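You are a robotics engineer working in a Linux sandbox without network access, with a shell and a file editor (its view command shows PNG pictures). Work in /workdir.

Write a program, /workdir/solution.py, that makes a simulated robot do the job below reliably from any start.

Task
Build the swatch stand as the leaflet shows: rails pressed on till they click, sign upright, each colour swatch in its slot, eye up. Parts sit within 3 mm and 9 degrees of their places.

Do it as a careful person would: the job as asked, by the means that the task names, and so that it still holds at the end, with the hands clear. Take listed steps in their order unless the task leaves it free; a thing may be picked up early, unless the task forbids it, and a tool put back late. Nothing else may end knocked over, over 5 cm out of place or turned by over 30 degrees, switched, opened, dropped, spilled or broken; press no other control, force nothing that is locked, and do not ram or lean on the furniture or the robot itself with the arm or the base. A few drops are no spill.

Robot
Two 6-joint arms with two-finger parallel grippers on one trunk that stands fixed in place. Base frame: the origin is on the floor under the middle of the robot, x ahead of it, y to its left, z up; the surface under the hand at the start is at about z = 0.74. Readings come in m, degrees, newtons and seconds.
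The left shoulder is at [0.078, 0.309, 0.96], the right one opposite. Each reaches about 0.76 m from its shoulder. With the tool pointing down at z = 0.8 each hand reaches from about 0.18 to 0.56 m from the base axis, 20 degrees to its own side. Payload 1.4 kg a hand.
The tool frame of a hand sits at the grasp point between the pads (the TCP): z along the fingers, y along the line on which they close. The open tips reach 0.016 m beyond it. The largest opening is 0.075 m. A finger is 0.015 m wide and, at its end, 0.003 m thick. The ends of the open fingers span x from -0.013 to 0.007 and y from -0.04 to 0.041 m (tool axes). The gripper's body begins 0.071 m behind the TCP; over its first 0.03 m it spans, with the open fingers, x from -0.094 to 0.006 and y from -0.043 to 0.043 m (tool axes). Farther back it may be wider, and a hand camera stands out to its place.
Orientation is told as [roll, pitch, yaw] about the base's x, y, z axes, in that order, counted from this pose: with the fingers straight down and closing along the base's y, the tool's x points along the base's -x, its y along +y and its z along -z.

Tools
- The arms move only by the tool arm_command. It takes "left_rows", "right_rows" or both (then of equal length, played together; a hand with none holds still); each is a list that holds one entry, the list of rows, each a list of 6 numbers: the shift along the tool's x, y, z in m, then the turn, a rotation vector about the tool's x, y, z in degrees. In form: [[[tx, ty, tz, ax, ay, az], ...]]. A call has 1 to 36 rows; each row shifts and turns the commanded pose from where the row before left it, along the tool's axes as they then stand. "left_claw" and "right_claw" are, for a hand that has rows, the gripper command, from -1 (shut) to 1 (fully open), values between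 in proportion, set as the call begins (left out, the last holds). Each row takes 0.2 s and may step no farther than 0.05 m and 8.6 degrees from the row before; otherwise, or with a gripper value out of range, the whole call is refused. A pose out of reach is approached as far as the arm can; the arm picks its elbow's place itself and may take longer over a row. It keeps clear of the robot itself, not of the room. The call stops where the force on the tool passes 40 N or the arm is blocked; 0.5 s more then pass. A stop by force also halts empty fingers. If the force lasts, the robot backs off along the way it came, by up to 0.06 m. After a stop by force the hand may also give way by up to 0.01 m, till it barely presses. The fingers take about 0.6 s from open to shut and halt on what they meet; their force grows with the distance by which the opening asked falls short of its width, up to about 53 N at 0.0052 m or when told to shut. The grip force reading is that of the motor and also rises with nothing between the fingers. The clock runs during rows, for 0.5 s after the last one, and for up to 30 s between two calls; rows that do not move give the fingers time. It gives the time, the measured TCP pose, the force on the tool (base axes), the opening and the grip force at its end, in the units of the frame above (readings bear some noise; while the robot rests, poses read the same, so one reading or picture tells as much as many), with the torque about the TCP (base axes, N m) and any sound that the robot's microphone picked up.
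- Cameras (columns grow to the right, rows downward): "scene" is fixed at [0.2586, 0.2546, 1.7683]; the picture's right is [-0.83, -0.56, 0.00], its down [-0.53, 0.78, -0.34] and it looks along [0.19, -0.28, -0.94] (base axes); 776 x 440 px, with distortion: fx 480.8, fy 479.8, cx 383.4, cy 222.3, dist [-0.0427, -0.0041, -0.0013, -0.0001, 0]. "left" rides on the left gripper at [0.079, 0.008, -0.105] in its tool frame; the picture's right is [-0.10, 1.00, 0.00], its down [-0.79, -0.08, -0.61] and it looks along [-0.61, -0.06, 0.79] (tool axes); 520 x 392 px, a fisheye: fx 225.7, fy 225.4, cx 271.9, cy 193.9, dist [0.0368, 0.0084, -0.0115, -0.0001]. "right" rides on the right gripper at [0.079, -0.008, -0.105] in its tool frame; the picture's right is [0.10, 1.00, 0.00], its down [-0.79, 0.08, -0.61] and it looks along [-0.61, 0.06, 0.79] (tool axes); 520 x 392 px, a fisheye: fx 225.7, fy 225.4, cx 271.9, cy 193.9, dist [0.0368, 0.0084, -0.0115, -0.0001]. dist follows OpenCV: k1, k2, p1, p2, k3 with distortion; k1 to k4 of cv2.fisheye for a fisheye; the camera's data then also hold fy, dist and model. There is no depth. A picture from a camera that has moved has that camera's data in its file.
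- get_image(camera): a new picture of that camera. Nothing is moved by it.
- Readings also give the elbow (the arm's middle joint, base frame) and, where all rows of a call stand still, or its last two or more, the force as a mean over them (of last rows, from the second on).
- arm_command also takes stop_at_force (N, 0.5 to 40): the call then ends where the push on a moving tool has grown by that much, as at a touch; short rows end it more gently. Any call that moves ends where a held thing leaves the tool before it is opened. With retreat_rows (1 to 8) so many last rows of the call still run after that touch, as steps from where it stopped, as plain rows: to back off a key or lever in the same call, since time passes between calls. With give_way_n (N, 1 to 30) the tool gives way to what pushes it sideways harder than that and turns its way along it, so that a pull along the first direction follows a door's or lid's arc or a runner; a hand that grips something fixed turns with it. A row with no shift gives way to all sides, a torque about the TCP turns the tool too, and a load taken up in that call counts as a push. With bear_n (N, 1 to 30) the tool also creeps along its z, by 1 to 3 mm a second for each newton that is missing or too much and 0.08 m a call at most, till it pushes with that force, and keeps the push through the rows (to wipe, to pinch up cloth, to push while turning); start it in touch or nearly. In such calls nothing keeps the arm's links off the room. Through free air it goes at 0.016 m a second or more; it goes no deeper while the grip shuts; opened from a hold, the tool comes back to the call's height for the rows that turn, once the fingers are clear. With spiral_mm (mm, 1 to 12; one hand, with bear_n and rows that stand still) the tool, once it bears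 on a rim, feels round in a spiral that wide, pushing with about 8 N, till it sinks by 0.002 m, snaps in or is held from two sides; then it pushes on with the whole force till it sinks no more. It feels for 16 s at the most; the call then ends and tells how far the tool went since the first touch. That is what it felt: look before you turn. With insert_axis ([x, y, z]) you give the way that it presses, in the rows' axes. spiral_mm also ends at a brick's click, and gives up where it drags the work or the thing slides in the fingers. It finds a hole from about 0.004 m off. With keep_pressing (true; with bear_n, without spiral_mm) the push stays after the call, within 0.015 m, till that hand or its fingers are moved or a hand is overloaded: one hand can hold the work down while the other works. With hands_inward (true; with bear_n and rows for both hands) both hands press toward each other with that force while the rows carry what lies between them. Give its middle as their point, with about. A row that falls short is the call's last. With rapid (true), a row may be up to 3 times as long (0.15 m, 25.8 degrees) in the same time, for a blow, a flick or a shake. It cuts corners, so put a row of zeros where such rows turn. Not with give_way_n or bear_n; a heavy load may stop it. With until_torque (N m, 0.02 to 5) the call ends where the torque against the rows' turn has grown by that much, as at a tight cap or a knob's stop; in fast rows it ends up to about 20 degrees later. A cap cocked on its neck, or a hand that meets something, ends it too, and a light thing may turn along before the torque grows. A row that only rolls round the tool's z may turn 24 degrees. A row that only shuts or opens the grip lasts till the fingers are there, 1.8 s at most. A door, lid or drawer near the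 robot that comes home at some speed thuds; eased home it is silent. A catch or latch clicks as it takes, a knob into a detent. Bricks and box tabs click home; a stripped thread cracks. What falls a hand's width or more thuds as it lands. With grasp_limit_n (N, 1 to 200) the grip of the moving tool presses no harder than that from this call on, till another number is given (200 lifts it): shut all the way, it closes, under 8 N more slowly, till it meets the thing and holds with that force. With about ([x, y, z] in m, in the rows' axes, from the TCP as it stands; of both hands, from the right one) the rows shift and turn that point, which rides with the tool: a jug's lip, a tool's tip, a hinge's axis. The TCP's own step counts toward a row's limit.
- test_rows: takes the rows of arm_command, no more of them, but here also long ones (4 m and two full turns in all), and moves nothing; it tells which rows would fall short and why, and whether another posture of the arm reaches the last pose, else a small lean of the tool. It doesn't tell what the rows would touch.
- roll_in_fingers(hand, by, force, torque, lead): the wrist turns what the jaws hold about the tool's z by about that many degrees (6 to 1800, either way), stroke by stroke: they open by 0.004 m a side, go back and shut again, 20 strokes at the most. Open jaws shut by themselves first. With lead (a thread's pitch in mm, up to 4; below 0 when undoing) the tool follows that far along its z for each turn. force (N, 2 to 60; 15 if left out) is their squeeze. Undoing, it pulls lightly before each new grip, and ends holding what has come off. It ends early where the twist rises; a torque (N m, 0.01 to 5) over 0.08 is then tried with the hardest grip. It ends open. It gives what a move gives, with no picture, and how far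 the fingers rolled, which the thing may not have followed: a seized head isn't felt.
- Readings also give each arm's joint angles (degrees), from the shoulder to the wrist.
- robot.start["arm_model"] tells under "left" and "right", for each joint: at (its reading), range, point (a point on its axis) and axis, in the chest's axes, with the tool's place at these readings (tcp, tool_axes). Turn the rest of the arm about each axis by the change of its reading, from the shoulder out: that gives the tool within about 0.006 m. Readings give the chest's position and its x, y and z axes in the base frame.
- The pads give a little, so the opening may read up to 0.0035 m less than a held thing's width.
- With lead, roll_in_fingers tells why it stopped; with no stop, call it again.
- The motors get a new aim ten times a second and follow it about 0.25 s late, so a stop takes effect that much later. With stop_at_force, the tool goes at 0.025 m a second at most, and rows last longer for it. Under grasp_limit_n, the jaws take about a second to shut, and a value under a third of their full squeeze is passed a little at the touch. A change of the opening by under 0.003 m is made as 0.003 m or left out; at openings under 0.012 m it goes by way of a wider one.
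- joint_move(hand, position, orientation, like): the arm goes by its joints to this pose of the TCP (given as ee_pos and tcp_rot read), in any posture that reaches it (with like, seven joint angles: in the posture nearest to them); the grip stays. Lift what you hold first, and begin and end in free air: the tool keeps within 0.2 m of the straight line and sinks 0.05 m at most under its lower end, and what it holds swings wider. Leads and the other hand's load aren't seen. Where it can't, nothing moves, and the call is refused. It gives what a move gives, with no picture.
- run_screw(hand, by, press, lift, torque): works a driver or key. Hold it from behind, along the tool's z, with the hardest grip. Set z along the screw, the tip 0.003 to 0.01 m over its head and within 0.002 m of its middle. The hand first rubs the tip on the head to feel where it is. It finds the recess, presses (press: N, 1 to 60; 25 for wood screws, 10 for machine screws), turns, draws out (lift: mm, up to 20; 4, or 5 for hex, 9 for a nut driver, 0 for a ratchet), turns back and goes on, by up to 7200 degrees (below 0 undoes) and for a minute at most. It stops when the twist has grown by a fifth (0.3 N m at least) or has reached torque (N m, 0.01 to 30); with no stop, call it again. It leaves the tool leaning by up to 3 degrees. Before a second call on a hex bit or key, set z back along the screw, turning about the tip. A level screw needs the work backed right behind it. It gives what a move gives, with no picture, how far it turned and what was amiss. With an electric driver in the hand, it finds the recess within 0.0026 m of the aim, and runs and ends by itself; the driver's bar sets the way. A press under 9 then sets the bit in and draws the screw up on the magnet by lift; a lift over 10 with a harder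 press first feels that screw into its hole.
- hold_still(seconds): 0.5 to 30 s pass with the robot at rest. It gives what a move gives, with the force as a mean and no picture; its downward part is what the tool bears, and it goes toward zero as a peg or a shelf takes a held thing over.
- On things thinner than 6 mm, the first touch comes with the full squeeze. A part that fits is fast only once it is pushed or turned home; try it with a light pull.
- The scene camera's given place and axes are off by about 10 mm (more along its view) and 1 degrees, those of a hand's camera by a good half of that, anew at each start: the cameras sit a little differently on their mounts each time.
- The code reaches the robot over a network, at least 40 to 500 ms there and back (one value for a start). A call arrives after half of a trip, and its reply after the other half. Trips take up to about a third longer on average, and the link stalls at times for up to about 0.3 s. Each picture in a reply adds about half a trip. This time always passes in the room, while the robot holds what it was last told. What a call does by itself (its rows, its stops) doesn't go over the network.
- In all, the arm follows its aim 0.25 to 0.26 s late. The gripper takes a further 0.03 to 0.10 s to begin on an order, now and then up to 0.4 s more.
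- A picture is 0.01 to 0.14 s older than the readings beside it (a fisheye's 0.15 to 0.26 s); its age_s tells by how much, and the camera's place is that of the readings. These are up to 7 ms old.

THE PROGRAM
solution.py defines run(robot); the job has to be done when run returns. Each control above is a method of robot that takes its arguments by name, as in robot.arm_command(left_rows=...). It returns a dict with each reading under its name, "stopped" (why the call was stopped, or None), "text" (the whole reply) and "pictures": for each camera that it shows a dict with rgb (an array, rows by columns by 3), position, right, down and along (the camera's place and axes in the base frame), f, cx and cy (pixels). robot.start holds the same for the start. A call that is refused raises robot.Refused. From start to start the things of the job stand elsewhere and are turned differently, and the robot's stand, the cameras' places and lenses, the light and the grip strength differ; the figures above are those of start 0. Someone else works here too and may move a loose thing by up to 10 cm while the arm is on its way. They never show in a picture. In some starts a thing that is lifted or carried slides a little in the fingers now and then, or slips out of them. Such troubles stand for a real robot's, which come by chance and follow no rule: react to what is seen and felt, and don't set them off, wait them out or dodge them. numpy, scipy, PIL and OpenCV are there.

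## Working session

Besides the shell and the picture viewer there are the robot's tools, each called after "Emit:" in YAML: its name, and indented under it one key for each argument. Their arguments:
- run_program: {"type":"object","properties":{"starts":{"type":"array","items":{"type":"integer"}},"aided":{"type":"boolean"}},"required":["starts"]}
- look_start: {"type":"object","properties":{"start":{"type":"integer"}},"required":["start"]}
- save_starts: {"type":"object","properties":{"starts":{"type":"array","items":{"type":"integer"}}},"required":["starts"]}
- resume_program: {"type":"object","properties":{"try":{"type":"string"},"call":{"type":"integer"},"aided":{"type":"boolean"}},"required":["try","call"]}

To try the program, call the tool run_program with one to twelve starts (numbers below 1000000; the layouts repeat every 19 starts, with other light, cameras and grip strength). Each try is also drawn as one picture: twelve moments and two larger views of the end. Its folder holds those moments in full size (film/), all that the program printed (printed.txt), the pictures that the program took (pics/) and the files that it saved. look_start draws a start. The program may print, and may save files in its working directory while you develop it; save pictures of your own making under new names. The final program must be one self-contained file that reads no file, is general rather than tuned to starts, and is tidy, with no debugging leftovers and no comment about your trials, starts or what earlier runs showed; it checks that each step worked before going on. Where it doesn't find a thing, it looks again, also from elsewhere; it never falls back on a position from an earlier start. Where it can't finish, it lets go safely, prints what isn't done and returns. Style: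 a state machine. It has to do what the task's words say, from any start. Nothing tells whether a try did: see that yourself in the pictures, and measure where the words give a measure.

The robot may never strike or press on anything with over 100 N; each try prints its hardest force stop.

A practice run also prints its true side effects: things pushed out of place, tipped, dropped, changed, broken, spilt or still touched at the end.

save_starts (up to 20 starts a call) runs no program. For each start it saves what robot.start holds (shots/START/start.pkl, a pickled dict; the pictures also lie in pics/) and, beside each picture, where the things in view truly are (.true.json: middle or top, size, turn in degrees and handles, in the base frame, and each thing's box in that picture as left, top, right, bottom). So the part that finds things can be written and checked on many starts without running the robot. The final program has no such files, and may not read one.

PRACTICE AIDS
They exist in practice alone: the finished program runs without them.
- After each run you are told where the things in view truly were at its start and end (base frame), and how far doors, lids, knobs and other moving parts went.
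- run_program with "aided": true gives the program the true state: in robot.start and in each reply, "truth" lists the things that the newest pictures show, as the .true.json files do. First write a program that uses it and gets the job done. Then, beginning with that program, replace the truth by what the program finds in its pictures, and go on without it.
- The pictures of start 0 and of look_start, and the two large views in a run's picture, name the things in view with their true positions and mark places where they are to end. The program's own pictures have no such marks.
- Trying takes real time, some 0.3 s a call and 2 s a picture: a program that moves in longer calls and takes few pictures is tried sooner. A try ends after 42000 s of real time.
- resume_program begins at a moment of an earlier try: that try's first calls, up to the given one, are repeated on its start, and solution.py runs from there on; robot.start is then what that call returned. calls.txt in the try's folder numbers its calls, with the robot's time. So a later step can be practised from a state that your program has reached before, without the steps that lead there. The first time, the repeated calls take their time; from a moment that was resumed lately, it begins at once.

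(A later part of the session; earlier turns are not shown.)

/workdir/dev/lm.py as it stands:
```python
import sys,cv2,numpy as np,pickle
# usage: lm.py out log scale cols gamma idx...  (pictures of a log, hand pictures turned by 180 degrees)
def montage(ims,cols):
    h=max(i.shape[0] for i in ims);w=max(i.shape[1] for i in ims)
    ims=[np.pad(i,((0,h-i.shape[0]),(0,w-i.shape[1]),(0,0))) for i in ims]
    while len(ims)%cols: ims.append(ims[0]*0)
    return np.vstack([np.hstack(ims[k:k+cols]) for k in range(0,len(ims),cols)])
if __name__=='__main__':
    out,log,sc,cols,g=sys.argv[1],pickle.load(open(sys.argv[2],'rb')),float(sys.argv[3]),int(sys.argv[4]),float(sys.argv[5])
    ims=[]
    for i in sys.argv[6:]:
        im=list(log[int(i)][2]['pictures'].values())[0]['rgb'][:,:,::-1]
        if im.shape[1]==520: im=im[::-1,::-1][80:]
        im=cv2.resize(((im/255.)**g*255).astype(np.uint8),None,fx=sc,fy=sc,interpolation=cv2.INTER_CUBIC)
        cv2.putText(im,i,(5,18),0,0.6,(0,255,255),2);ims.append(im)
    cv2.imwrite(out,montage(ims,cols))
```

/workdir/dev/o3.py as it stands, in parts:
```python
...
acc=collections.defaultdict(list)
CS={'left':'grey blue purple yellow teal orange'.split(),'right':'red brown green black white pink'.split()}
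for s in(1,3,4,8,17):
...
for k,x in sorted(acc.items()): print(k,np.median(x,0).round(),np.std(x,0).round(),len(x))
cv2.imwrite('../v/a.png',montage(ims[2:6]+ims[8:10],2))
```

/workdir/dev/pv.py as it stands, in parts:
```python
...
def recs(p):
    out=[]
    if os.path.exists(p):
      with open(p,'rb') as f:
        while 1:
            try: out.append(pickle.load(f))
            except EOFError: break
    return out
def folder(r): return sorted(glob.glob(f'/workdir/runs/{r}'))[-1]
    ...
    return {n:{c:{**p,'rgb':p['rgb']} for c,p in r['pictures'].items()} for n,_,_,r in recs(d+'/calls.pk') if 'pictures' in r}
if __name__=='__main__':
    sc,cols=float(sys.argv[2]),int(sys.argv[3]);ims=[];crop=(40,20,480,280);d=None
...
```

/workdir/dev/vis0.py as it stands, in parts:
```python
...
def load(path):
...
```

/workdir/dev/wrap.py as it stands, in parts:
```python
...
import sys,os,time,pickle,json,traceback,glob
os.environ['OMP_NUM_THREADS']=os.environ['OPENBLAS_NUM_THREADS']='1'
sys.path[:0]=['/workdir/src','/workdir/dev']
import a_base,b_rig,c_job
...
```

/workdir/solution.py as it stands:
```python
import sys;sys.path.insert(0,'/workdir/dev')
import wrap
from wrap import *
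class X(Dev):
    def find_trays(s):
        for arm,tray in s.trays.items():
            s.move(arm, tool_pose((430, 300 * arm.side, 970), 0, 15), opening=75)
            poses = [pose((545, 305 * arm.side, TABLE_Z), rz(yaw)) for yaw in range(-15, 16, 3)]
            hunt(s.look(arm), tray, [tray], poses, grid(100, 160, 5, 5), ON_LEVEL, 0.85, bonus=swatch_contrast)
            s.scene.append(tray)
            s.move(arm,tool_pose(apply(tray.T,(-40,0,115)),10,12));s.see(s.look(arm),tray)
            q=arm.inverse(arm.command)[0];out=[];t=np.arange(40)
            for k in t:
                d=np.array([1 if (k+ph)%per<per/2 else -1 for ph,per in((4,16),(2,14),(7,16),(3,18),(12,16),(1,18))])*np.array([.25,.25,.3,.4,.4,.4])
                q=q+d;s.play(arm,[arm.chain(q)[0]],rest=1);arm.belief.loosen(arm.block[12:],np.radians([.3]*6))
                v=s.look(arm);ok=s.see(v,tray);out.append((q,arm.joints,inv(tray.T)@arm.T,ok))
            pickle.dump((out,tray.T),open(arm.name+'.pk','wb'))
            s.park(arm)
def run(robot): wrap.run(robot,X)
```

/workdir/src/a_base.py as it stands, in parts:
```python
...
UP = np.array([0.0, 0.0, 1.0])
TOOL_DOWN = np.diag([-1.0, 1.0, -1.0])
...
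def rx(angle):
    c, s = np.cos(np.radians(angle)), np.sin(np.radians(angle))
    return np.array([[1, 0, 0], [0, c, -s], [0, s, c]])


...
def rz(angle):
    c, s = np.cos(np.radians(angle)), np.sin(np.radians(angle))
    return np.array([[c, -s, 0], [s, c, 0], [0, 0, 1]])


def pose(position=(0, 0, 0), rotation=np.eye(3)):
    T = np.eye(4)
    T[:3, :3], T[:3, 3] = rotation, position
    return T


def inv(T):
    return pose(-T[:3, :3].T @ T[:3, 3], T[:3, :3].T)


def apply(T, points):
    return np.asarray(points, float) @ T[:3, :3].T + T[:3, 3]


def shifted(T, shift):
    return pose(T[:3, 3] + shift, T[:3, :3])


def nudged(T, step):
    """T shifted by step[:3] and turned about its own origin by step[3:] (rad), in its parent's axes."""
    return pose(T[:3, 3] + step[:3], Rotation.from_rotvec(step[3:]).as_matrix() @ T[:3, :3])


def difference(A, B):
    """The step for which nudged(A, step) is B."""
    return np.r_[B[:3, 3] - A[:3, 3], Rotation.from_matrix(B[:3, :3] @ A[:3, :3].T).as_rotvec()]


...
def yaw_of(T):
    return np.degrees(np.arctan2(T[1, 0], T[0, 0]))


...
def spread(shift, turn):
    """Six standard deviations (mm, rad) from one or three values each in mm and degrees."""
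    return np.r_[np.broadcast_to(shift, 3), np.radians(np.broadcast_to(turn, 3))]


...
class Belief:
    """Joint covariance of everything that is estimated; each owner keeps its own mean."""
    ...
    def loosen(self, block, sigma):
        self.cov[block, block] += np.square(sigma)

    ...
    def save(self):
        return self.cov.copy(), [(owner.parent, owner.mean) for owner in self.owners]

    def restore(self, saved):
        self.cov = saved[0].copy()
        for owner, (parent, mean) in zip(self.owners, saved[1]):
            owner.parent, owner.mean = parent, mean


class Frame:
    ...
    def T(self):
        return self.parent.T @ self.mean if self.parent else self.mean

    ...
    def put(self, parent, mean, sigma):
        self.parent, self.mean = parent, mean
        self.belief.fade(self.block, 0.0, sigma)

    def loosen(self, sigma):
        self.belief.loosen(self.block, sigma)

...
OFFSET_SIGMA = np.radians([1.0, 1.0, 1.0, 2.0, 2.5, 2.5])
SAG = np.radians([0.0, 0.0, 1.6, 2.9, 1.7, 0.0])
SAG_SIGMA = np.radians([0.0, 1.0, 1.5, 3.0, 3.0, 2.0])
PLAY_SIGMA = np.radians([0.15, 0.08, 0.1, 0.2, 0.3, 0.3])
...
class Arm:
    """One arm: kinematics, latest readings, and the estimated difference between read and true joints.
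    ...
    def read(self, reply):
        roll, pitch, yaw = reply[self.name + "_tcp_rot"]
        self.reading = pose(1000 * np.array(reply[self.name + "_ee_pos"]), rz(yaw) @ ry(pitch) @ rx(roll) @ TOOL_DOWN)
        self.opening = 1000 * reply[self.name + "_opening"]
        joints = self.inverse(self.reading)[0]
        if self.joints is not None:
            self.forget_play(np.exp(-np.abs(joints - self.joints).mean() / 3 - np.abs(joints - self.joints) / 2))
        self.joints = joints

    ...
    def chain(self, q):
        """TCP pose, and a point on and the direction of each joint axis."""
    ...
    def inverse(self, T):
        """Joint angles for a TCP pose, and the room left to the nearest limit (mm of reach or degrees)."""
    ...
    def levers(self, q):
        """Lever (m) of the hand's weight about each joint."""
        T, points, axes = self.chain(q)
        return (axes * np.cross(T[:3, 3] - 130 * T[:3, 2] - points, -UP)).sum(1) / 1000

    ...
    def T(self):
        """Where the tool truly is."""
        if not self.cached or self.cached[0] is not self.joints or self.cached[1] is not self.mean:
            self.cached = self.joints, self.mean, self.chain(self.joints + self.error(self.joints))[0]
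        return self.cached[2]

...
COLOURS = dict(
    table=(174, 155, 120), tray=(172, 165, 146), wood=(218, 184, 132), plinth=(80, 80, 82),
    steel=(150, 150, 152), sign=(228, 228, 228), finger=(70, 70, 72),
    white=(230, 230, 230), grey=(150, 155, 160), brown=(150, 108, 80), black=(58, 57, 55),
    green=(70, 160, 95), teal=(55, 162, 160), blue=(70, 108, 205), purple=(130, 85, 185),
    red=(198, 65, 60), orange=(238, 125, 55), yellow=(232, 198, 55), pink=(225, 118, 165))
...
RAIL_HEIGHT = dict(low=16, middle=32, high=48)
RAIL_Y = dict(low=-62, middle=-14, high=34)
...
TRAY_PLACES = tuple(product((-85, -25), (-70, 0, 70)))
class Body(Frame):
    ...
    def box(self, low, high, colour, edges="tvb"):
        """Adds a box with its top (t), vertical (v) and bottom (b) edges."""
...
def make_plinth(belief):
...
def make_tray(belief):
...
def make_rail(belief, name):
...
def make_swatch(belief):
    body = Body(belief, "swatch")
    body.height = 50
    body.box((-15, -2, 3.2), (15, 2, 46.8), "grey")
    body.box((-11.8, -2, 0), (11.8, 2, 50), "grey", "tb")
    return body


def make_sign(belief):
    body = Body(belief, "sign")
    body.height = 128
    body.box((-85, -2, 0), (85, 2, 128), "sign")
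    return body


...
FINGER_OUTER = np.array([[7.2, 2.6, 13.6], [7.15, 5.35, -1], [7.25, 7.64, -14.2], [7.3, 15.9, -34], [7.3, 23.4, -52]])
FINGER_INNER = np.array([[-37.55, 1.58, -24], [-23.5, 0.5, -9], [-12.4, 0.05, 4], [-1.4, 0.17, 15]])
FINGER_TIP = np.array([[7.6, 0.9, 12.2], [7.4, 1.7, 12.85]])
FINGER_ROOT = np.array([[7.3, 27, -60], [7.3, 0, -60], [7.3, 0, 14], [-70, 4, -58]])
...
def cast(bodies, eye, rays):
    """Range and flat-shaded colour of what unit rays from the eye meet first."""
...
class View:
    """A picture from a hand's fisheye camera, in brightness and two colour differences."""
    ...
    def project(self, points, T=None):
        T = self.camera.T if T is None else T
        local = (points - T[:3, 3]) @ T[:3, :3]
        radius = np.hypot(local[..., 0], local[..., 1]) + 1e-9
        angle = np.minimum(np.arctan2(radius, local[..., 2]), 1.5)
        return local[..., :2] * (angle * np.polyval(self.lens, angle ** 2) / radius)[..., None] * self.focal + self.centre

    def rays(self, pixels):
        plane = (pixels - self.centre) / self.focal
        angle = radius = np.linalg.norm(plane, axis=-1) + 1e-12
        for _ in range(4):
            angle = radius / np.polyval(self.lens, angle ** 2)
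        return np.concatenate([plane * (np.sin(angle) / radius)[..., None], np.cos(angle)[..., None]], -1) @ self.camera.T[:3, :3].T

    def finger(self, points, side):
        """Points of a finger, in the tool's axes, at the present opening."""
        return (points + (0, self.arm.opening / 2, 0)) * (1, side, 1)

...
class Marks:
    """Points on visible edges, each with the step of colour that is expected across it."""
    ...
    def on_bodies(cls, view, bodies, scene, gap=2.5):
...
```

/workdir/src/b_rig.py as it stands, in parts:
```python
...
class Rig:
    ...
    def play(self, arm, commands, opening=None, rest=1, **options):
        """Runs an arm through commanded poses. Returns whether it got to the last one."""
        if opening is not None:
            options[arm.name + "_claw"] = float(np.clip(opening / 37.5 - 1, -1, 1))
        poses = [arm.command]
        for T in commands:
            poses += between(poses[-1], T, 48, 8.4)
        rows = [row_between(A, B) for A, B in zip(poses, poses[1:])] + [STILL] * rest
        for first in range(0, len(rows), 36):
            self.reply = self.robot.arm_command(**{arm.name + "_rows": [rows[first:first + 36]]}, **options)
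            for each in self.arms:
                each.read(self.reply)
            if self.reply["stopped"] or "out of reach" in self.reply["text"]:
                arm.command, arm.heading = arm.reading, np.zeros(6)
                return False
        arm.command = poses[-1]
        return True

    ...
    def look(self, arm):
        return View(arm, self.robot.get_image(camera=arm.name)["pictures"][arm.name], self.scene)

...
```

Emit:
run_program:
  starts: [7,12,4]

```text
start 7: the program crashed; ended at 0 s after 0 calls; force stops 0; side effects: none; picture: runs/007_start7/film.png
truly, at the start (base frame, m): swatch stand plinth middle [0.542, 0.029, 0.753], turned -104.0 degrees; colour swatch middle [0.485, -0.325, 0.769], turned -90.0 degrees; colour swatch middle [0.545, 0.405, 0.769], turned -87.0 degrees; colour swatch middle [0.553, 0.265, 0.769], turned -87.0 degrees; colour swatch middle [0.545, -0.185, 0.769], turned -90.0 degrees; colour swatch middle [0.485, -0.185, 0.769], turned -90.0 degrees; colour swatch middle [0.549, 0.335, 0.769], turned -87.0 degrees; colour swatch middle [0.489, 0.331, 0.769], turned -87.0 degrees; colour swatch middle [0.485, 0.401, 0.769], turned -87.0 degrees; colour swatch middle [0.545, -0.255, 0.769], turned -90.0 degrees; colour swatch middle [0.494, 0.261, 0.769], turned -87.0 degrees; colour swatch middle [0.485, -0.255, 0.769], turned -90.0 degrees; colour swatch middle [0.545, -0.325, 0.769], turned -90.0 degrees; header sign middle [0.67, -0.255, 0.808], turned -90.0 degrees; low rail middle [0.609, 0.339, 0.752], turned -87.0 degrees; middle rail middle [0.605, -0.255, 0.76], turned -90.0 degrees
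truly, at the end (base frame, m): swatch stand plinth middle [0.542, 0.029, 0.753], turned -104.0 degrees; colour swatch middle [0.485, -0.325, 0.769], turned -90.0 degrees; colour swatch middle [0.545, 0.405, 0.769], turned -87.0 degrees; colour swatch middle [0.553, 0.265, 0.769], turned -87.0 degrees; colour swatch middle [0.545, -0.185, 0.769], turned -90.0 degrees; colour swatch middle [0.485, -0.185, 0.769], turned -90.0 degrees; colour swatch middle [0.549, 0.335, 0.769], turned -87.0 degrees; colour swatch middle [0.489, 0.331, 0.769], turned -87.0 degrees; colour swatch middle [0.485, 0.401, 0.769], turned -87.0 degrees; colour swatch middle [0.545, -0.255, 0.769], turned -90.0 degrees; colour swatch middle [0.494, 0.261, 0.769], turned -87.0 degrees; colour swatch middle [0.485, -0.255, 0.769], turned -90.0 degrees; colour swatch middle [0.545, -0.325, 0.769], turned -90.0 degrees; header sign middle [0.67, -0.255, 0.808], turned -90.0 degrees; low rail middle [0.609, 0.339, 0.752], turned -87.0 degrees; middle rail middle [0.605, -0.255, 0.76], turned -90.0 degrees
Traceback (most recent call last):
  File "solution.py", line 19, in run
    def run(robot): wrap.run(robot,X)
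                    ^^^^^^^^
AttributeError: 'function' object has no attribute 'run'

start 12: the program crashed; ended at 0 s after 0 calls; force stops 0; side effects: none; picture: runs/007_start12/film.png
truly, at the start (base frame, m): swatch stand plinth middle [0.521, -0.056, 0.753], turned -30.0 degrees; colour swatch middle [0.485, -0.425, 0.769], turned -90.0 degrees; colour swatch middle [0.545, 0.325, 0.769], turned -90.0 degrees; colour swatch middle [0.545, 0.185, 0.769], turned -90.0 degrees; colour swatch middle [0.545, -0.285, 0.769], turned -90.0 degrees; colour swatch middle [0.485, -0.285, 0.769], turned -90.0 degrees; colour swatch middle [0.545, 0.255, 0.769], turned -90.0 degrees; colour swatch middle [0.485, 0.255, 0.769], turned -90.0 degrees; colour swatch middle [0.485, 0.325, 0.769], turned -90.0 degrees; colour swatch middle [0.545, -0.355, 0.769], turned -90.0 degrees; colour swatch middle [0.485, 0.185, 0.769], turned -90.0 degrees; colour swatch middle [0.485, -0.355, 0.769], turned -90.0 degrees; colour swatch middle [0.545, -0.425, 0.769], turned -90.0 degrees; header sign middle [0.67, -0.355, 0.808], turned -90.0 degrees; low rail middle [0.605, 0.255, 0.752], turned -90.0 degrees; middle rail middle [0.613, -0.364, 0.755], turned 73.0 degrees
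truly, at the end (base frame, m): swatch stand plinth middle [0.521, -0.056, 0.753], turned -30.0 degrees; colour swatch middle [0.485, -0.425, 0.769], turned -90.0 degrees; colour swatch middle [0.545, 0.325, 0.769], turned -90.0 degrees; colour swatch middle [0.545, 0.185, 0.769], turned -90.0 degrees; colour swatch middle [0.545, -0.285, 0.769], turned -90.0 degrees; colour swatch middle [0.485, -0.285, 0.769], turned -90.0 degrees; colour swatch middle [0.545, 0.255, 0.769], turned -90.0 degrees; colour swatch middle [0.485, 0.255, 0.769], turned -90.0 degrees; colour swatch middle [0.485, 0.325, 0.769], turned -90.0 degrees; colour swatch middle [0.545, -0.355, 0.769], turned -90.0 degrees; colour swatch middle [0.485, 0.185, 0.769], turned -90.0 degrees; colour swatch middle [0.485, -0.355, 0.769], turned -90.0 degrees; colour swatch middle [0.545, -0.425, 0.769], turned -90.0 degrees; header sign middle [0.67, -0.355, 0.808], turned -90.0 degrees; low rail middle [0.605, 0.255, 0.752], turned -90.0 degrees; middle rail middle [0.613, -0.364, 0.755], turned 73.0 degrees
Traceback (most recent call last):
  File "solution.py", line 19, in run
    def run(robot): wrap.run(robot,X)
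                    ^^^^^^^^
AttributeError: 'function' object has no attribute 'run'

start 4: the program crashed; ended at 0 s after 0 calls; force stops 0; side effects: none; picture: runs/007_start4/film.png
truly, at the start (base frame, m): swatch stand plinth middle [0.569, 0.092, 0.753], turned 69.0 degrees; colour swatch middle [0.485, -0.275, 0.769], turned -90.0 degrees; colour swatch middle [0.562, 0.453, 0.769], turned -90.0 degrees; colour swatch middle [0.563, 0.313, 0.769], turned -90.0 degrees; colour swatch middle [0.545, -0.135, 0.769], turned -90.0 degrees; colour swatch middle [0.485, -0.135, 0.769], turned -90.0 degrees; colour swatch middle [0.563, 0.383, 0.769], turned -90.0 degrees; colour swatch middle [0.503, 0.382, 0.769], turned -90.0 degrees; colour swatch middle [0.502, 0.452, 0.769], turned -90.0 degrees; colour swatch middle [0.545, -0.205, 0.769], turned -90.0 degrees; colour swatch middle [0.503, 0.312, 0.769], turned -90.0 degrees; colour swatch middle [0.485, -0.205, 0.769], turned -90.0 degrees; colour swatch middle [0.545, -0.275, 0.769], turned -90.0 degrees; header sign middle [0.67, -0.205, 0.808], turned -90.0 degrees; low rail middle [0.623, 0.383, 0.752], turned -90.0 degrees; middle rail middle [0.615, -0.215, 0.755], turned 77.0 degrees
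truly, at the end (base frame, m): swatch stand plinth middle [0.569, 0.092, 0.753], turned 69.0 degrees; colour swatch middle [0.485, -0.275, 0.769], turned -90.0 degrees; colour swatch middle [0.562, 0.453, 0.769], turned -90.0 degrees; colour swatch middle [0.563, 0.313, 0.769], turned -90.0 degrees; colour swatch middle [0.545, -0.135, 0.769], turned -90.0 degrees; colour swatch middle [0.485, -0.135, 0.769], turned -90.0 degrees; colour swatch middle [0.563, 0.383, 0.769], turned -90.0 degrees; colour swatch middle [0.503, 0.382, 0.769], turned -90.0 degrees; colour swatch middle [0.502, 0.452, 0.769], turned -90.0 degrees; colour swatch middle [0.545, -0.205, 0.769], turned -90.0 degrees; colour swatch middle [0.503, 0.312, 0.769], turned -90.0 degrees; colour swatch middle [0.485, -0.205, 0.769], turned -90.0 degrees; colour swatch middle [0.545, -0.275, 0.769], turned -90.0 degrees; header sign middle [0.67, -0.205, 0.808], turned -90.0 degrees; low rail middle [0.623, 0.383, 0.752], turned -90.0 degrees; middle rail middle [0.615, -0.215, 0.755], turned 77.0 degrees
Traceback (most recent call last):
  File "solution.py", line 19, in run
    def run(robot): wrap.run(robot,X)
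                    ^^^^^^^^
AttributeError: 'function' object has no attribute 'run'
```

```bash
cd /workdir; git init -q 2>/dev/null; mv dev/wrap.py dev/devw.py; sed -i 's/^import wrap/import devw/; s/from wrap import/from devw import/; s/wrap\.run/devw.run/' solution.py
cat > dev/fake.py <<'E'
"""kinematic stand-in for smoke tests: fake.py layout [max_calls]"""
import sys,os,pickle,json,glob,runpy,shutil;sys.path[:0]=['/workdir/src','/workdir/dev']
os.environ['OMP_NUM_THREADS']=os.environ['OPENBLAS_NUM_THREADS']='1'
from b_rig import *
CS={1:'grey blue purple yellow teal orange'.split(),-1:'red brown green black white pink'.split()}
def truth(s):
    seen={};sw=set()
    for f in sorted(glob.glob(f'/workdir/shots/{s}/pics/*.true.json')):
        d=json.load(open(f));d=d if isinstance(d,list) else d.get('things',d)
        for t in d:
            if t['name']=='colour swatch': sw.add((*t['centre'],t['yaw']))
            else: seen[t['name']]=t
    return seen,np.array(sorted(sw))
class Fake:
    class Refused(Exception): pass
    def __init__(s,n,limit):
        st=pickle.load(open(f'/workdir/shots/{n}/start.pkl','rb'));s.start=s.r=st;s.B=B=Belief();s.arms={h:Arm(h,B,st) for h in('left','right')};s.n=0;s.limit=limit
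        seen,sw=truth(n);s.bodies=[];z=np.zeros(6)
        def add(b,T,par=None): b.put(par,T,z);s.bodies.append(b);return b
        t=seen['swatch stand plinth'];s.pl=add(make_plinth(B),pose((*np.array(t['centre'][:2])*1000,740),rz(t['yaw'])))
        for g in(1,-1):
            w=sw[sw[:,1]*g>0];R=rz(w[0,3]+90);tr=add(make_tray(B),pose(np.r_[w[:,:2].mean(0)*1000,740]+R@(55,0,0),R))
            for c,(x,y) in zip(CS[g],TRAY_PLACES): b=add(make_swatch(B),tr.T@pose((x,y,4),rz(-90)));b.colour[:]=COLOURS[c]
            if g<0: add(make_sign(B),tr.T@pose((100,0,4),rz(-90)));tr.box((92,-100,4),(108,100,17),'tray')
            else: add(make_rail(B,'high'),tr.T@(pose((95,0,4),rz(-90)) if n!=1 else pose((55,-16,15),rz(85)@rx(90))))
        for k in('low','middle'):
            t=seen[k+' rail'];b=make_rail(B,k);T=pose((*np.array(t['centre'][:2])*1000,744),rz(t['yaw']))
            add(b,T if t['tilt']<20 else T@pose((0,b.height/2,11),rx(90)))
        for a in s.arms.values(): a.mean=np.zeros(18);a.cmd=a.reading;a.op=75
    def reply(s,stopped=None,text=''):
        r=dict(s.r,stopped=stopped,text=text,time_s=s.n*1.);r.pop('pictures',None)
        for h,a in s.arms.items():
            r[h+'_ee_pos']=a.cmd[:3,3]/1000;r[h+'_tcp_rot']=Rotation.from_matrix(a.cmd[:3,:3]@TOOL_DOWN).as_euler('xyz',degrees=True);r[h+'_opening']=a.op/1000;a.read(r)
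        s.r=r;s.n+=1
        if s.n>s.limit: raise RuntimeError('call limit')
        return r
    def hold_still(s,seconds): return s.reply()
    def floor(s,b):
        """lowest height at which a held body may have its origin"""
        p=apply(inv(s.pl.T),b.T[:3,3])
        if abs(p[0])>105 or abs(p[1])>92: return 743.9 if b.T[0,3]>400 else 740
        if 'rail' in b.name: return 752
        if b.name=='sign': return 752
        if b.name=='swatch': k=min(RAIL_Y,key=lambda k:abs(RAIL_Y[k]-p[1]));return 752+RAIL_HEIGHT[k]-12
        return 0
    def arm_command(s,**kw):
        text=''
        for h,a in s.arms.items():
            if h+'_rows' not in kw: continue
            rows=kw[h+'_rows'][0];assert 0<len(rows)<=36
            if h+'_claw' in kw:
                op=37.5*(kw[h+'_claw']+1)
                if a.held and op>a.op+1:
                    b=a.held;a.held=None
                    if b.parent is a: b.put(None,b.T,np.zeros(6))
                    if b is s.pl: b.mean=pose((*b.T[:2,3],740),rz(yaw_of(b.T)))
                if not a.held:
                    tip=apply(a.T,(2,0,13.5))
                    for b in s.bodies:
                        p=apply(inv(b.T),tip);ins=((p>b.low-1)&(p<b.high+1)).all(1)
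                        if b.name!='tray' and ins.any():
                            w=(b.high-b.low)[ins][-1][np.abs(b.T[:3,:3].T@a.T[:3,1]).argmax()]
                            if op<w<=a.op+1:
                                a.held=b;a.op=w;L=inv(a.T)@b.T
                                if b is not s.pl:
                                    k=np.abs(L[1,:3]).argmax();v=L[:3,k]*np.sign(L[1,k]);c=apply(L,(b.low.min(0)+b.high.max(0))/2)
                                    L=pose((0,0,0),Rotation.align_vectors([(0,1,0)],[v])[0].as_matrix())@shifted(L,-c);L=shifted(L,c*(1,0,1))
                                b.put(a,L,np.zeros(6));break
                    if not a.held: a.op=op
            for r in rows:
                assert np.linalg.norm(r[:3])<=.05 and np.linalg.norm(r[3:])<=8.6,r
                a.cmd=a.cmd@pose(np.array(r[:3])*1000,Rotation.from_rotvec(r[3:],degrees=True).as_matrix())
                if a.inverse(a.cmd)[1]<-.5: text='out of reach'
            s.reply();s.n-=1
            if a.held:
                if 'bear_n' in kw: a.cmd=shifted(a.cmd,-30*UP);s.reply();s.n-=1
                a.cmd=shifted(a.cmd,UP*max(0,s.floor(a.held)-a.held.T[2,3]))
        return s.reply(None,text)
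    def get_image(s,camera):
        a=s.arms[camera];p=dict(s.start['pictures'][camera]);v=View(a,p,[]);px=np.mgrid[0:520,0:260].reshape(2,-1).T.astype(float);R=v.rays(px);eye=a.camera.T[:3,3]
        d,c=cast(s.bodies,eye,R);im=np.zeros((392,520,3),np.uint8);im[:260]=np.clip(c,0,255).reshape(520,260,3).transpose(1,0,2)
        for side in(-1,1):
            for o in(np.vstack([FINGER_OUTER,FINGER_ROOT[:3],FINGER_TIP]),np.vstack([FINGER_ROOT[2:0:-1],FINGER_ROOT[3:],FINGER_INNER])):
                o=np.linspace(o,np.roll(o,-1,0),5,axis=1).reshape(-1,3);cv2.fillPoly(im,[(v.project(v.finger(o,side),a.camera.mean)*16).astype(np.int32)],(70,70,72),cv2.LINE_8,4)
        p['rgb']=cv2.GaussianBlur(im,(0,0),.8);s.n+=1
        return dict(stopped=None,text='',pictures={camera:p})
if __name__=='__main__':
    d=f'/workdir/runs/fake_start{sys.argv[1]}';shutil.rmtree(d,ignore_errors=True);os.makedirs(d);os.chdir(d)
    f=Fake(int(sys.argv[1]),int(sys.argv[2]) if len(sys.argv)>2 else 3000);runpy.run_path('/workdir/solution.py')['run'](f);print('calls',f.n)
E
time python3 dev/fake.py 7 40; tail -5 runs/fake_start7/say.txt | cut -c1-200
```

```text
File "/workdir/src/c_job.py", line 118, in run
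    state = self.step(state)
  File "/workdir/dev/devw.py", line 62, in step
    pickle.dump((s,state.__name__),open(f'ck_{N[0]:04d}_{state.__name__}.pk','wb'));s.robot=rb
    ~~~~~~~~~~~^^^^^^^^^^^^^^^^^^^^^^^^^^^^^^^^^^^^^^^^^^^^^^^^^^^^^^^^^^^^^^^^^^^^
_pickle.PicklingError: Can't pickle <class '<run_path>.X'>: import of module '<run_path>' failed

calls 0
_pickle.PicklingError: Can't pickle <class '<run_path>.X'>: import of module '<run_path>' failed

left off [0. 0. 0. 0. 0. 0.] sag [0.  0.  1.6 2.9 1.7 0. ] fr [0.6 0.6 0.6 0.7 0.7 0.7] mount [  79.4    8.3 -105.4]
right off [0. 0. 0. 0. 0. 0.] sag [0.  0.  1.6 2.9 1.7 0. ] fr [0.6 0.6 0.6 0.7 0.7 0.7] mount [  79.3   -6.7 -104.1]
end 0 t 0.0 cpu 0.27 plinth [0. 0. 0.] 0.0
real	0m0.318s
user	0m0.278s
sys	0m0.040s
```

```bash
cd /workdir; python3 - <<'E'
s=open('dev/devw.py').read()
s=s.replace("        pickle.dump((s,state.__name__),open(f'ck_{N[0]:04d}_{state.__name__}.pk','wb'));s.robot=rb","        c=s.__class__;s.__class__=Dev;pickle.dump((s,state.__name__),open(f'ck_{N[0]:04d}_{state.__name__}.pk','wb'));s.robot=rb;s.__class__=c")
open('dev/devw.py','w').write(s)
E
time python3 dev/fake.py 7 30; grep -v '^  *File' runs/fake_start7/say.txt | tail -22 | head -12| cut -c1-160
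```

```text
^^^^^^^^^^^^^^^^^^^^^^^^^^^^^^^^
  File "/workdir/dev/devw.py", line 16, in f
    r=getattr(s.robot,name)(**kw);N[0]+=1;LAST[0]=r
  File "/workdir/dev/fake.py", line 74, in arm_command
    s.reply();s.n-=1
    ~~~~~~~^^
  File "/workdir/dev/fake.py", line 35, in reply
    if s.n>s.limit: raise RuntimeError('call limit')
                    ^^^^^^^^^^^^^^^^^^^^^^^^^^^^^^^^
RuntimeError: call limit

calls 31
    try: s.run(state)
         ~~~~~^^^^^^^
    state = self.step(state)
    return super().step(state)
           ~~~~~~~~~~~~^^^^^^^
    return state()
    q=q+d;s.play(arm,[arm.chain(q)[0]],rest=1);arm.belief.loosen(arm.block[12:],np.radians([.3]*6))
          ~~~~~~^^^^^^^^^^^^^^^^^^^^^^^^^^^^^^
    s.q0=arm.joints;ok=super().play(arm,commands,opening,rest,**o);r=s.reply
                       ~~~~~~~~~~~~^^^^^^^^^^^^^^^^^^^^^^^^^^^^^^^
    self.reply = self.robot.arm_command(**{arm.name + "_rows": [rows[first:first + 36]]}, **options)
                 ~~~~~~~~~~~~~~~~~~~~~~^^^^^^^^^^^^^^^^^^^^^^^^^^^^^^^^^^^^^^^^^^^^^^^^^^^^^^^^^^^^^
real	0m6.224s
user	0m5.947s
sys	0m0.276s
```

Emit:
run_program:
  starts: [7,12,4]

```text
start 7: the program ran to its end; ended at 122 s after 180 calls; force stops 0; side effects: none; picture: runs/008_start7/film.png
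truly, at the start (base frame, m): swatch stand plinth middle [0.542, 0.029, 0.753], turned -104.0 degrees; colour swatch middle [0.485, -0.325, 0.769], turned -90.0 degrees; colour swatch middle [0.545, 0.405, 0.769], turned -87.0 degrees; colour swatch middle [0.553, 0.265, 0.769], turned -87.0 degrees; colour swatch middle [0.545, -0.185, 0.769], turned -90.0 degrees; colour swatch middle [0.485, -0.185, 0.769], turned -90.0 degrees; colour swatch middle [0.549, 0.335, 0.769], turned -87.0 degrees; colour swatch middle [0.489, 0.331, 0.769], turned -87.0 degrees; colour swatch middle [0.485, 0.401, 0.769], turned -87.0 degrees; colour swatch middle [0.545, -0.255, 0.769], turned -90.0 degrees; colour swatch middle [0.494, 0.261, 0.769], turned -87.0 degrees; colour swatch middle [0.485, -0.255, 0.769], turned -90.0 degrees; colour swatch middle [0.545, -0.325, 0.769], turned -90.0 degrees; header sign middle [0.67, -0.255, 0.808], turned -90.0 degrees; low rail middle [0.609, 0.339, 0.752], turned -87.0 degrees; middle rail middle [0.605, -0.255, 0.76], turned -90.0 degrees
truly, at the end (base frame, m): swatch stand plinth middle [0.542, 0.029, 0.753], turned -104.0 degrees; colour swatch middle [0.485, -0.325, 0.769], turned -90.0 degrees; colour swatch middle [0.545, 0.405, 0.769], turned -87.0 degrees; colour swatch middle [0.553, 0.265, 0.769], turned -87.0 degrees; colour swatch middle [0.545, -0.185, 0.769], turned -90.0 degrees; colour swatch middle [0.485, -0.185, 0.769], turned -90.0 degrees; colour swatch middle [0.549, 0.335, 0.769], turned -87.0 degrees; colour swatch middle [0.489, 0.331, 0.769], turned -87.0 degrees; colour swatch middle [0.485, 0.401, 0.769], turned -87.0 degrees; colour swatch middle [0.545, -0.255, 0.769], turned -90.0 degrees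; colour swatch middle [0.494, 0.261, 0.769], turned -87.0 degrees; colour swatch middle [0.485, -0.255, 0.769], turned -90.0 degrees; colour swatch middle [0.545, -0.325, 0.769], turned -90.0 degrees; header sign middle [0.67, -0.255, 0.808], turned -90.0 degrees; low rail middle [0.609, 0.339, 0.752], turned -87.0 degrees; middle rail middle [0.605, -0.255, 0.76], turned -90.0 degrees

start 12: the program ran to its end; ended at 113 s after 180 calls; force stops 0; side effects: none; picture: runs/008_start12/film.png
truly, at the start (base frame, m): swatch stand plinth middle [0.521, -0.056, 0.753], turned -30.0 degrees; colour swatch middle [0.485, -0.425, 0.769], turned -90.0 degrees; colour swatch middle [0.545, 0.325, 0.769], turned -90.0 degrees; colour swatch middle [0.545, 0.185, 0.769], turned -90.0 degrees; colour swatch middle [0.545, -0.285, 0.769], turned -90.0 degrees; colour swatch middle [0.485, -0.285, 0.769], turned -90.0 degrees; colour swatch middle [0.545, 0.255, 0.769], turned -90.0 degrees; colour swatch middle [0.485, 0.255, 0.769], turned -90.0 degrees; colour swatch middle [0.485, 0.325, 0.769], turned -90.0 degrees; colour swatch middle [0.545, -0.355, 0.769], turned -90.0 degrees; colour swatch middle [0.485, 0.185, 0.769], turned -90.0 degrees; colour swatch middle [0.485, -0.355, 0.769], turned -90.0 degrees; colour swatch middle [0.545, -0.425, 0.769], turned -90.0 degrees; header sign middle [0.67, -0.355, 0.808], turned -90.0 degrees; low rail middle [0.605, 0.255, 0.752], turned -90.0 degrees; middle rail middle [0.613, -0.364, 0.755], turned 73.0 degrees
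truly, at the end (base frame, m): swatch stand plinth middle [0.521, -0.056, 0.753], turned -30.0 degrees; colour swatch middle [0.485, -0.425, 0.769], turned -90.0 degrees; colour swatch middle [0.545, 0.325, 0.769], turned -90.0 degrees; colour swatch middle [0.545, 0.185, 0.769], turned -90.0 degrees; colour swatch middle [0.545, -0.285, 0.769], turned -90.0 degrees; colour swatch middle [0.485, -0.285, 0.769], turned -90.0 degrees; colour swatch middle [0.545, 0.255, 0.769], turned -90.0 degrees; colour swatch middle [0.485, 0.255, 0.769], turned -90.0 degrees; colour swatch middle [0.485, 0.325, 0.769], turned -90.0 degrees; colour swatch middle [0.545, -0.355, 0.769], turned -90.0 degrees; colour swatch middle [0.485, 0.185, 0.769], turned -90.0 degrees; colour swatch middle [0.485, -0.355, 0.769], turned -90.0 degrees; colour swatch middle [0.545, -0.425, 0.769], turned -90.0 degrees; header sign middle [0.67, -0.355, 0.808], turned -90.0 degrees; low rail middle [0.605, 0.255, 0.752], turned -90.0 degrees; middle rail middle [0.613, -0.364, 0.755], turned 73.0 degrees

start 4: the program ran to its end; ended at 192 s after 180 calls; force stops 0; side effects: none; picture: runs/008_start4/film.png
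truly, at the start (base frame, m): swatch stand plinth middle [0.569, 0.092, 0.753], turned 69.0 degrees; colour swatch middle [0.485, -0.275, 0.769], turned -90.0 degrees; colour swatch middle [0.562, 0.453, 0.769], turned -90.0 degrees; colour swatch middle [0.563, 0.313, 0.769], turned -90.0 degrees; colour swatch middle [0.545, -0.135, 0.769], turned -90.0 degrees; colour swatch middle [0.485, -0.135, 0.769], turned -90.0 degrees; colour swatch middle [0.563, 0.383, 0.769], turned -90.0 degrees; colour swatch middle [0.503, 0.382, 0.769], turned -90.0 degrees; colour swatch middle [0.502, 0.452, 0.769], turned -90.0 degrees; colour swatch middle [0.545, -0.205, 0.769], turned -90.0 degrees; colour swatch middle [0.503, 0.312, 0.769], turned -90.0 degrees; colour swatch middle [0.485, -0.205, 0.769], turned -90.0 degrees; colour swatch middle [0.545, -0.275, 0.769], turned -90.0 degrees; header sign middle [0.67, -0.205, 0.808], turned -90.0 degrees; low rail middle [0.623, 0.383, 0.752], turned -90.0 degrees; middle rail middle [0.615, -0.215, 0.755], turned 77.0 degrees
truly, at the end (base frame, m): swatch stand plinth middle [0.569, 0.092, 0.753], turned 69.0 degrees; colour swatch middle [0.485, -0.275, 0.769], turned -90.0 degrees; colour swatch middle [0.562, 0.453, 0.769], turned -90.0 degrees; colour swatch middle [0.563, 0.313, 0.769], turned -90.0 degrees; colour swatch middle [0.545, -0.135, 0.769], turned -90.0 degrees; colour swatch middle [0.485, -0.135, 0.769], turned -90.0 degrees; colour swatch middle [0.563, 0.383, 0.769], turned -90.0 degrees; colour swatch middle [0.503, 0.382, 0.769], turned -90.0 degrees; colour swatch middle [0.502, 0.452, 0.769], turned -90.0 degrees; colour swatch middle [0.545, -0.205, 0.769], turned -90.0 degrees; colour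 swatch middle [0.503, 0.312, 0.769], turned -90.0 degrees; colour swatch middle [0.485, -0.205, 0.769], turned -90.0 degrees; colour swatch middle [0.545, -0.275, 0.769], turned -90.0 degrees; header sign middle [0.67, -0.205, 0.808], turned -90.0 degrees; low rail middle [0.623, 0.383, 0.752], turned -90.0 degrees; middle rail middle [0.615, -0.215, 0.755], turned 77.0 degrees
```

```bash
cd /workdir/dev; cat > b1.py <<'E'
from pv import *
sys.path.insert(0,'../src');from a_base import *
st=pickle.load(open('../shots/0/start.pkl','rb'))
W,H=270,200;rows=[]
for s in(7,12,4):
  for h in('left','right'):
    out,TT=pickle.load(open(folder(f'008_start{s}')+f'/{h}.pk','rb'));a=Arm(h,Belief(),st)
    cmd=np.array([o[0] for o in out]);rd=np.array([o[1] for o in out]);tr=np.array([a.inverse(TT@o[2])[0] for o in out]);row=[]
    for j in range(6):
        im=np.full((H,W,3),255,np.uint8);m=rd[:,j].mean()
        for y in(-1,-.5,0,.5,1): cv2.line(im,(0,int(H/2-y*55)),(W,int(H/2-y*55)),(225,225,225))
        for v,c in((cmd[:,j]-m,(160,160,160)),(rd[:,j]-m,(255,0,0)),(tr[:,j]-tr[:,j].mean(),(0,0,255))):
            cv2.polylines(im,[(np.c_[np.arange(len(v))*6.5+5,H/2-v*55]*16).astype(np.int32)],False,c,1,cv2.LINE_AA,4)
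        cv2.putText(im,f'{s}{h[0]} j{j}',(3,12),0,.4,(0,0,0));im[:,-1]=0;im[-1]=0;row.append(im)
    rows.append(np.hstack(row))
cv2.imwrite('../v/a.png',np.vstack(rows))
E
python3 b1.py
```

```text
(no output)
```

View /workdir/v/a.png

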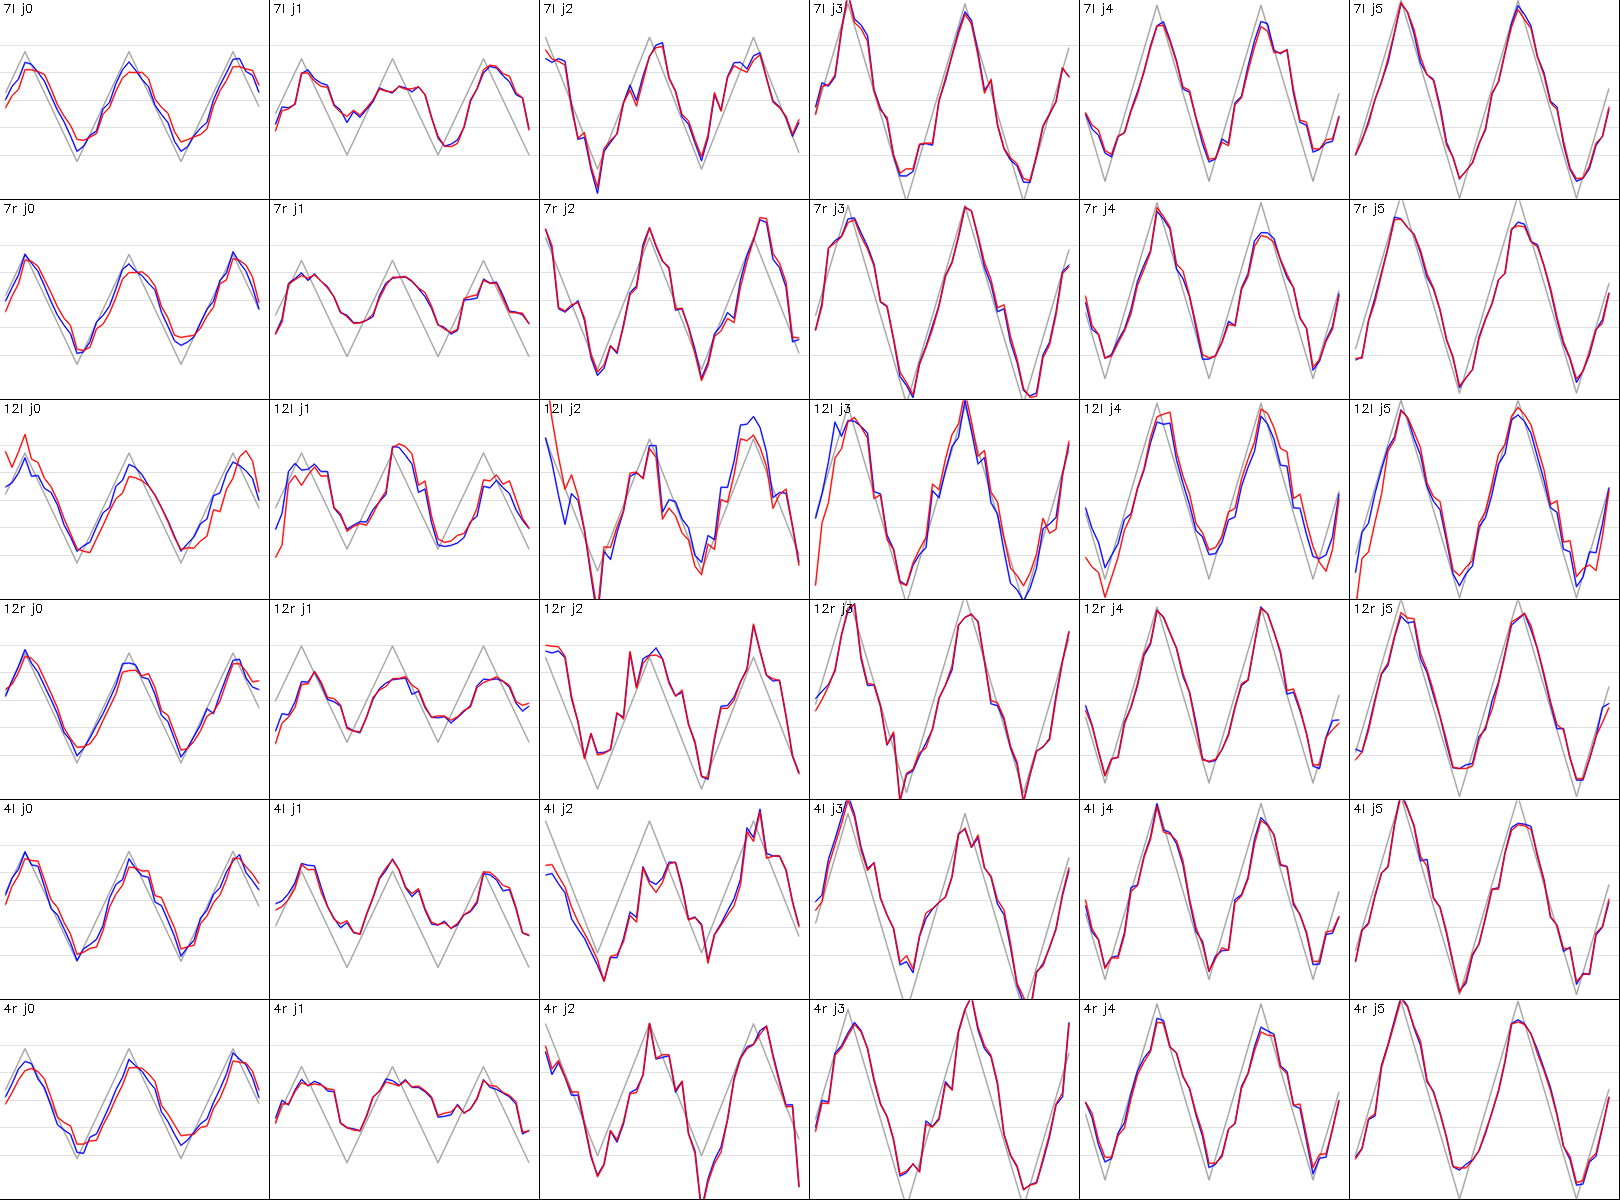

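```bash
cd /workdir/dev; export OMP_NUM_THREADS=1 OPENBLAS_NUM_THREADS=1; cat > b2.py <<'E'
from pv import *
sys.path.insert(0,'../src');from a_base import *
np.set_printoptions(precision=2,suppress=True,linewidth=200)
st=pickle.load(open('../shots/0/start.pkl','rb'))
for s in(7,12,4):
  for h in('left','right'):
    out,TT=pickle.load(open(folder(f'008_start{s}')+f'/{h}.pk','rb'));a=Arm(h,Belief(),st)
    E=np.array([difference(a.chain(o[0])[0],a.chain(o[1])[0]) for o in out]);E[:,3:]=np.degrees(E[:,3:])
    print(s,h,'mean',E.mean(0),'sd',E.std(0),'sd of step',np.diff(E,axis=0).std(0))
print(E[:16,:3].T)
E
python3 b2.py
cat > rp.py <<'E'
"""replay helpers"""
from pv import *
sys.path.insert(0,'/workdir/src');from c_job import *
import devw
np.set_printoptions(precision=2,suppress=True,linewidth=200)
def ck(d,n=None):
    fs=sorted(glob.glob(d+'/ck_*'));fs=[f for f in fs if n is None or int(os.path.basename(f).split('_')[1])<=n];f=fs[-1]
    return pickle.load(open(f,'rb'))[0],int(os.path.basename(f).split('_')[1])
def picture(r,name): p=r['pictures'][name];return {**p,'rgb':cv2.imdecode(p['rgb'],1)}
E
cat > b3.py <<'E'
from rp import *
import a_base
from scipy.optimize import least_squares
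fit=devw._fit
def collect(run,upto):
    d=folder(run);J,_=ck(d,34);C=recs(d+'/calls.pk');M=recs(d+'/marks.pk');obs=[]
    for n,name,kw,r in C[:upto]:
        if 'time_s' in r:
            for a in J.arms: a.read(r)
        if name=='get_image':
            a=J.arms[kw['camera']=='right']
            for k,b in enumerate([*J.trays.values(),J.plinth]):
                if not any(m[0]==n and m[1]==b.name for m in M) or (k<2 and b is not J.trays[a]): continue
                sv=J.belief.save();b.loosen(spread(8,1.5));v=View(a,picture(r,a.name),J.scene)
                for _ in range(2): q=fit(v,[b],lambda:Marks.on_bodies(v,[b],J.scene),.3);b.loosen(spread(2,.5))
                if q>.5: obs.append((n,a,k,a.joints,inv(b.T)@a.T,q))
                J.belief.restore(sv)
    return J,obs
for run,upto in(('006_start7',42),('006_start0',42),('006_start4',42),('006_start12',42)):
    J,obs=collect(run,upto);B0=[b.T for b in(*J.trays.values(),J.plinth)]
    pr=np.r_[np.tile(np.r_[OFFSET_SIGMA,SAG_SIGMA+1e-9],2),[30,30,.1]*3]
    def res(x):
        out=[]
        for n,a,k,q,rel,sc in obs:
            e=x[12*(a.side<0):][:12];b=x[24+3*k:][:3];T=nudged(B0[k],np.array([b[0],b[1],0,0,0,b[2]]))@rel
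            out.append(a.inverse(T)[0]-q-np.degrees(e[:6]+(SAG+e[6:])*a.levers(q)))
        return np.array(out)
    r=least_squares(lambda x:np.r_[(res(x)/np.degrees(PLAY_SIGMA)).ravel(),x/pr],np.zeros(33),x_scale=pr);x=r.x
    print(run,'L',np.degrees(x[:12]),'\n   R',np.degrees(x[12:24]),'\n  ',[(B0[k][:2,3]+x[24+3*k:][:2]).round().tolist()+[round(yaw_of(B0[k])+np.degrees(x[26+3*k]),1)] for k in range(3)],'rms',res(x).std(0))
    if run=='006_start7':
        for o,e in zip(obs,res(x)): print('  ',o[0],o[1].name[0],o[2],o[3].round(),e,round(o[5],2))
E
python3 b3.py
```

```text
7 left mean [-0.25  0.15 -0.83  0.01  0.11  0.03] sd [1.   0.64 3.04 0.34 0.39 0.25] sd of step [0.66 0.56 1.63 0.24 0.24 0.18]
7 right mean [-0.54  0.45 -1.07 -0.03  0.18 -0.02] sd [1.11 0.55 2.77 0.3  0.38 0.26] sd of step [0.86 0.5  1.65 0.21 0.26 0.2 ]
12 left mean [-0.35  0.31 -0.12 -0.    0.08  0.04] sd [0.81 0.79 2.72 0.25 0.36 0.19] sd of step [0.76 0.69 1.85 0.2  0.24 0.2 ]
12 right mean [-0.82  0.58 -0.61  0.07  0.07  0.03] sd [0.74 0.66 2.76 0.22 0.38 0.22] sd of step [0.74 0.64 1.7  0.19 0.24 0.2 ]
4 left mean [-0.09  0.06 -1.39 -0.04  0.21 -0.04] sd [1.09 0.75 3.2  0.3  0.28 0.21] sd of step [0.84 0.72 1.94 0.23 0.22 0.22]
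4 right mean [ 0.3  -0.31 -0.87 -0.02  0.1  -0.01] sd [1.07 0.81 2.52 0.32 0.33 0.27] sd of step [0.82 0.58 1.57 0.21 0.24 0.22]
[[ 3.    2.93  2.96  0.79  2.06  1.08 -0.81 -0.88 -1.08 -0.41 -1.23  0.04  0.73  1.04  0.38  1.4 ]
 [ 0.17  0.63  0.39 -0.43  0.19 -0.08 -0.31 -0.71 -1.67 -0.67 -0.18  0.13 -1.18 -0.98 -1.88 -1.61]
 [ 1.79  1.68  2.05  1.71  2.26 -0.12 -1.59 -2.03 -2.95 -4.41 -3.18 -2.27 -0.22  0.93  1.87  1.23]]Traceback (most recent call last):
  File "/workdir/dev/b3.py", line 20, in <module>
    J,obs=collect(run,upto);B0=[b.T for b in(*J.trays.values(),J.plinth)]
          ~~~~~~~^^^^^^^^^^
  File "/workdir/dev/b3.py", line 6, in collect
    d=folder(run);J,_=ck(d,34);C=recs(d+'/calls.pk');M=recs(d+'/marks.pk');obs=[]
                      ~~^^^^^^
  File "/workdir/dev/rp.py", line 8, in ck
    return pickle.load(open(f,'rb'))[0],int(os.path.basename(f).split('_')[1])
           ~~~~~~~~~~~^^^^^^^^^^^^^^
ModuleNotFoundError: No module named 'wrap'
```

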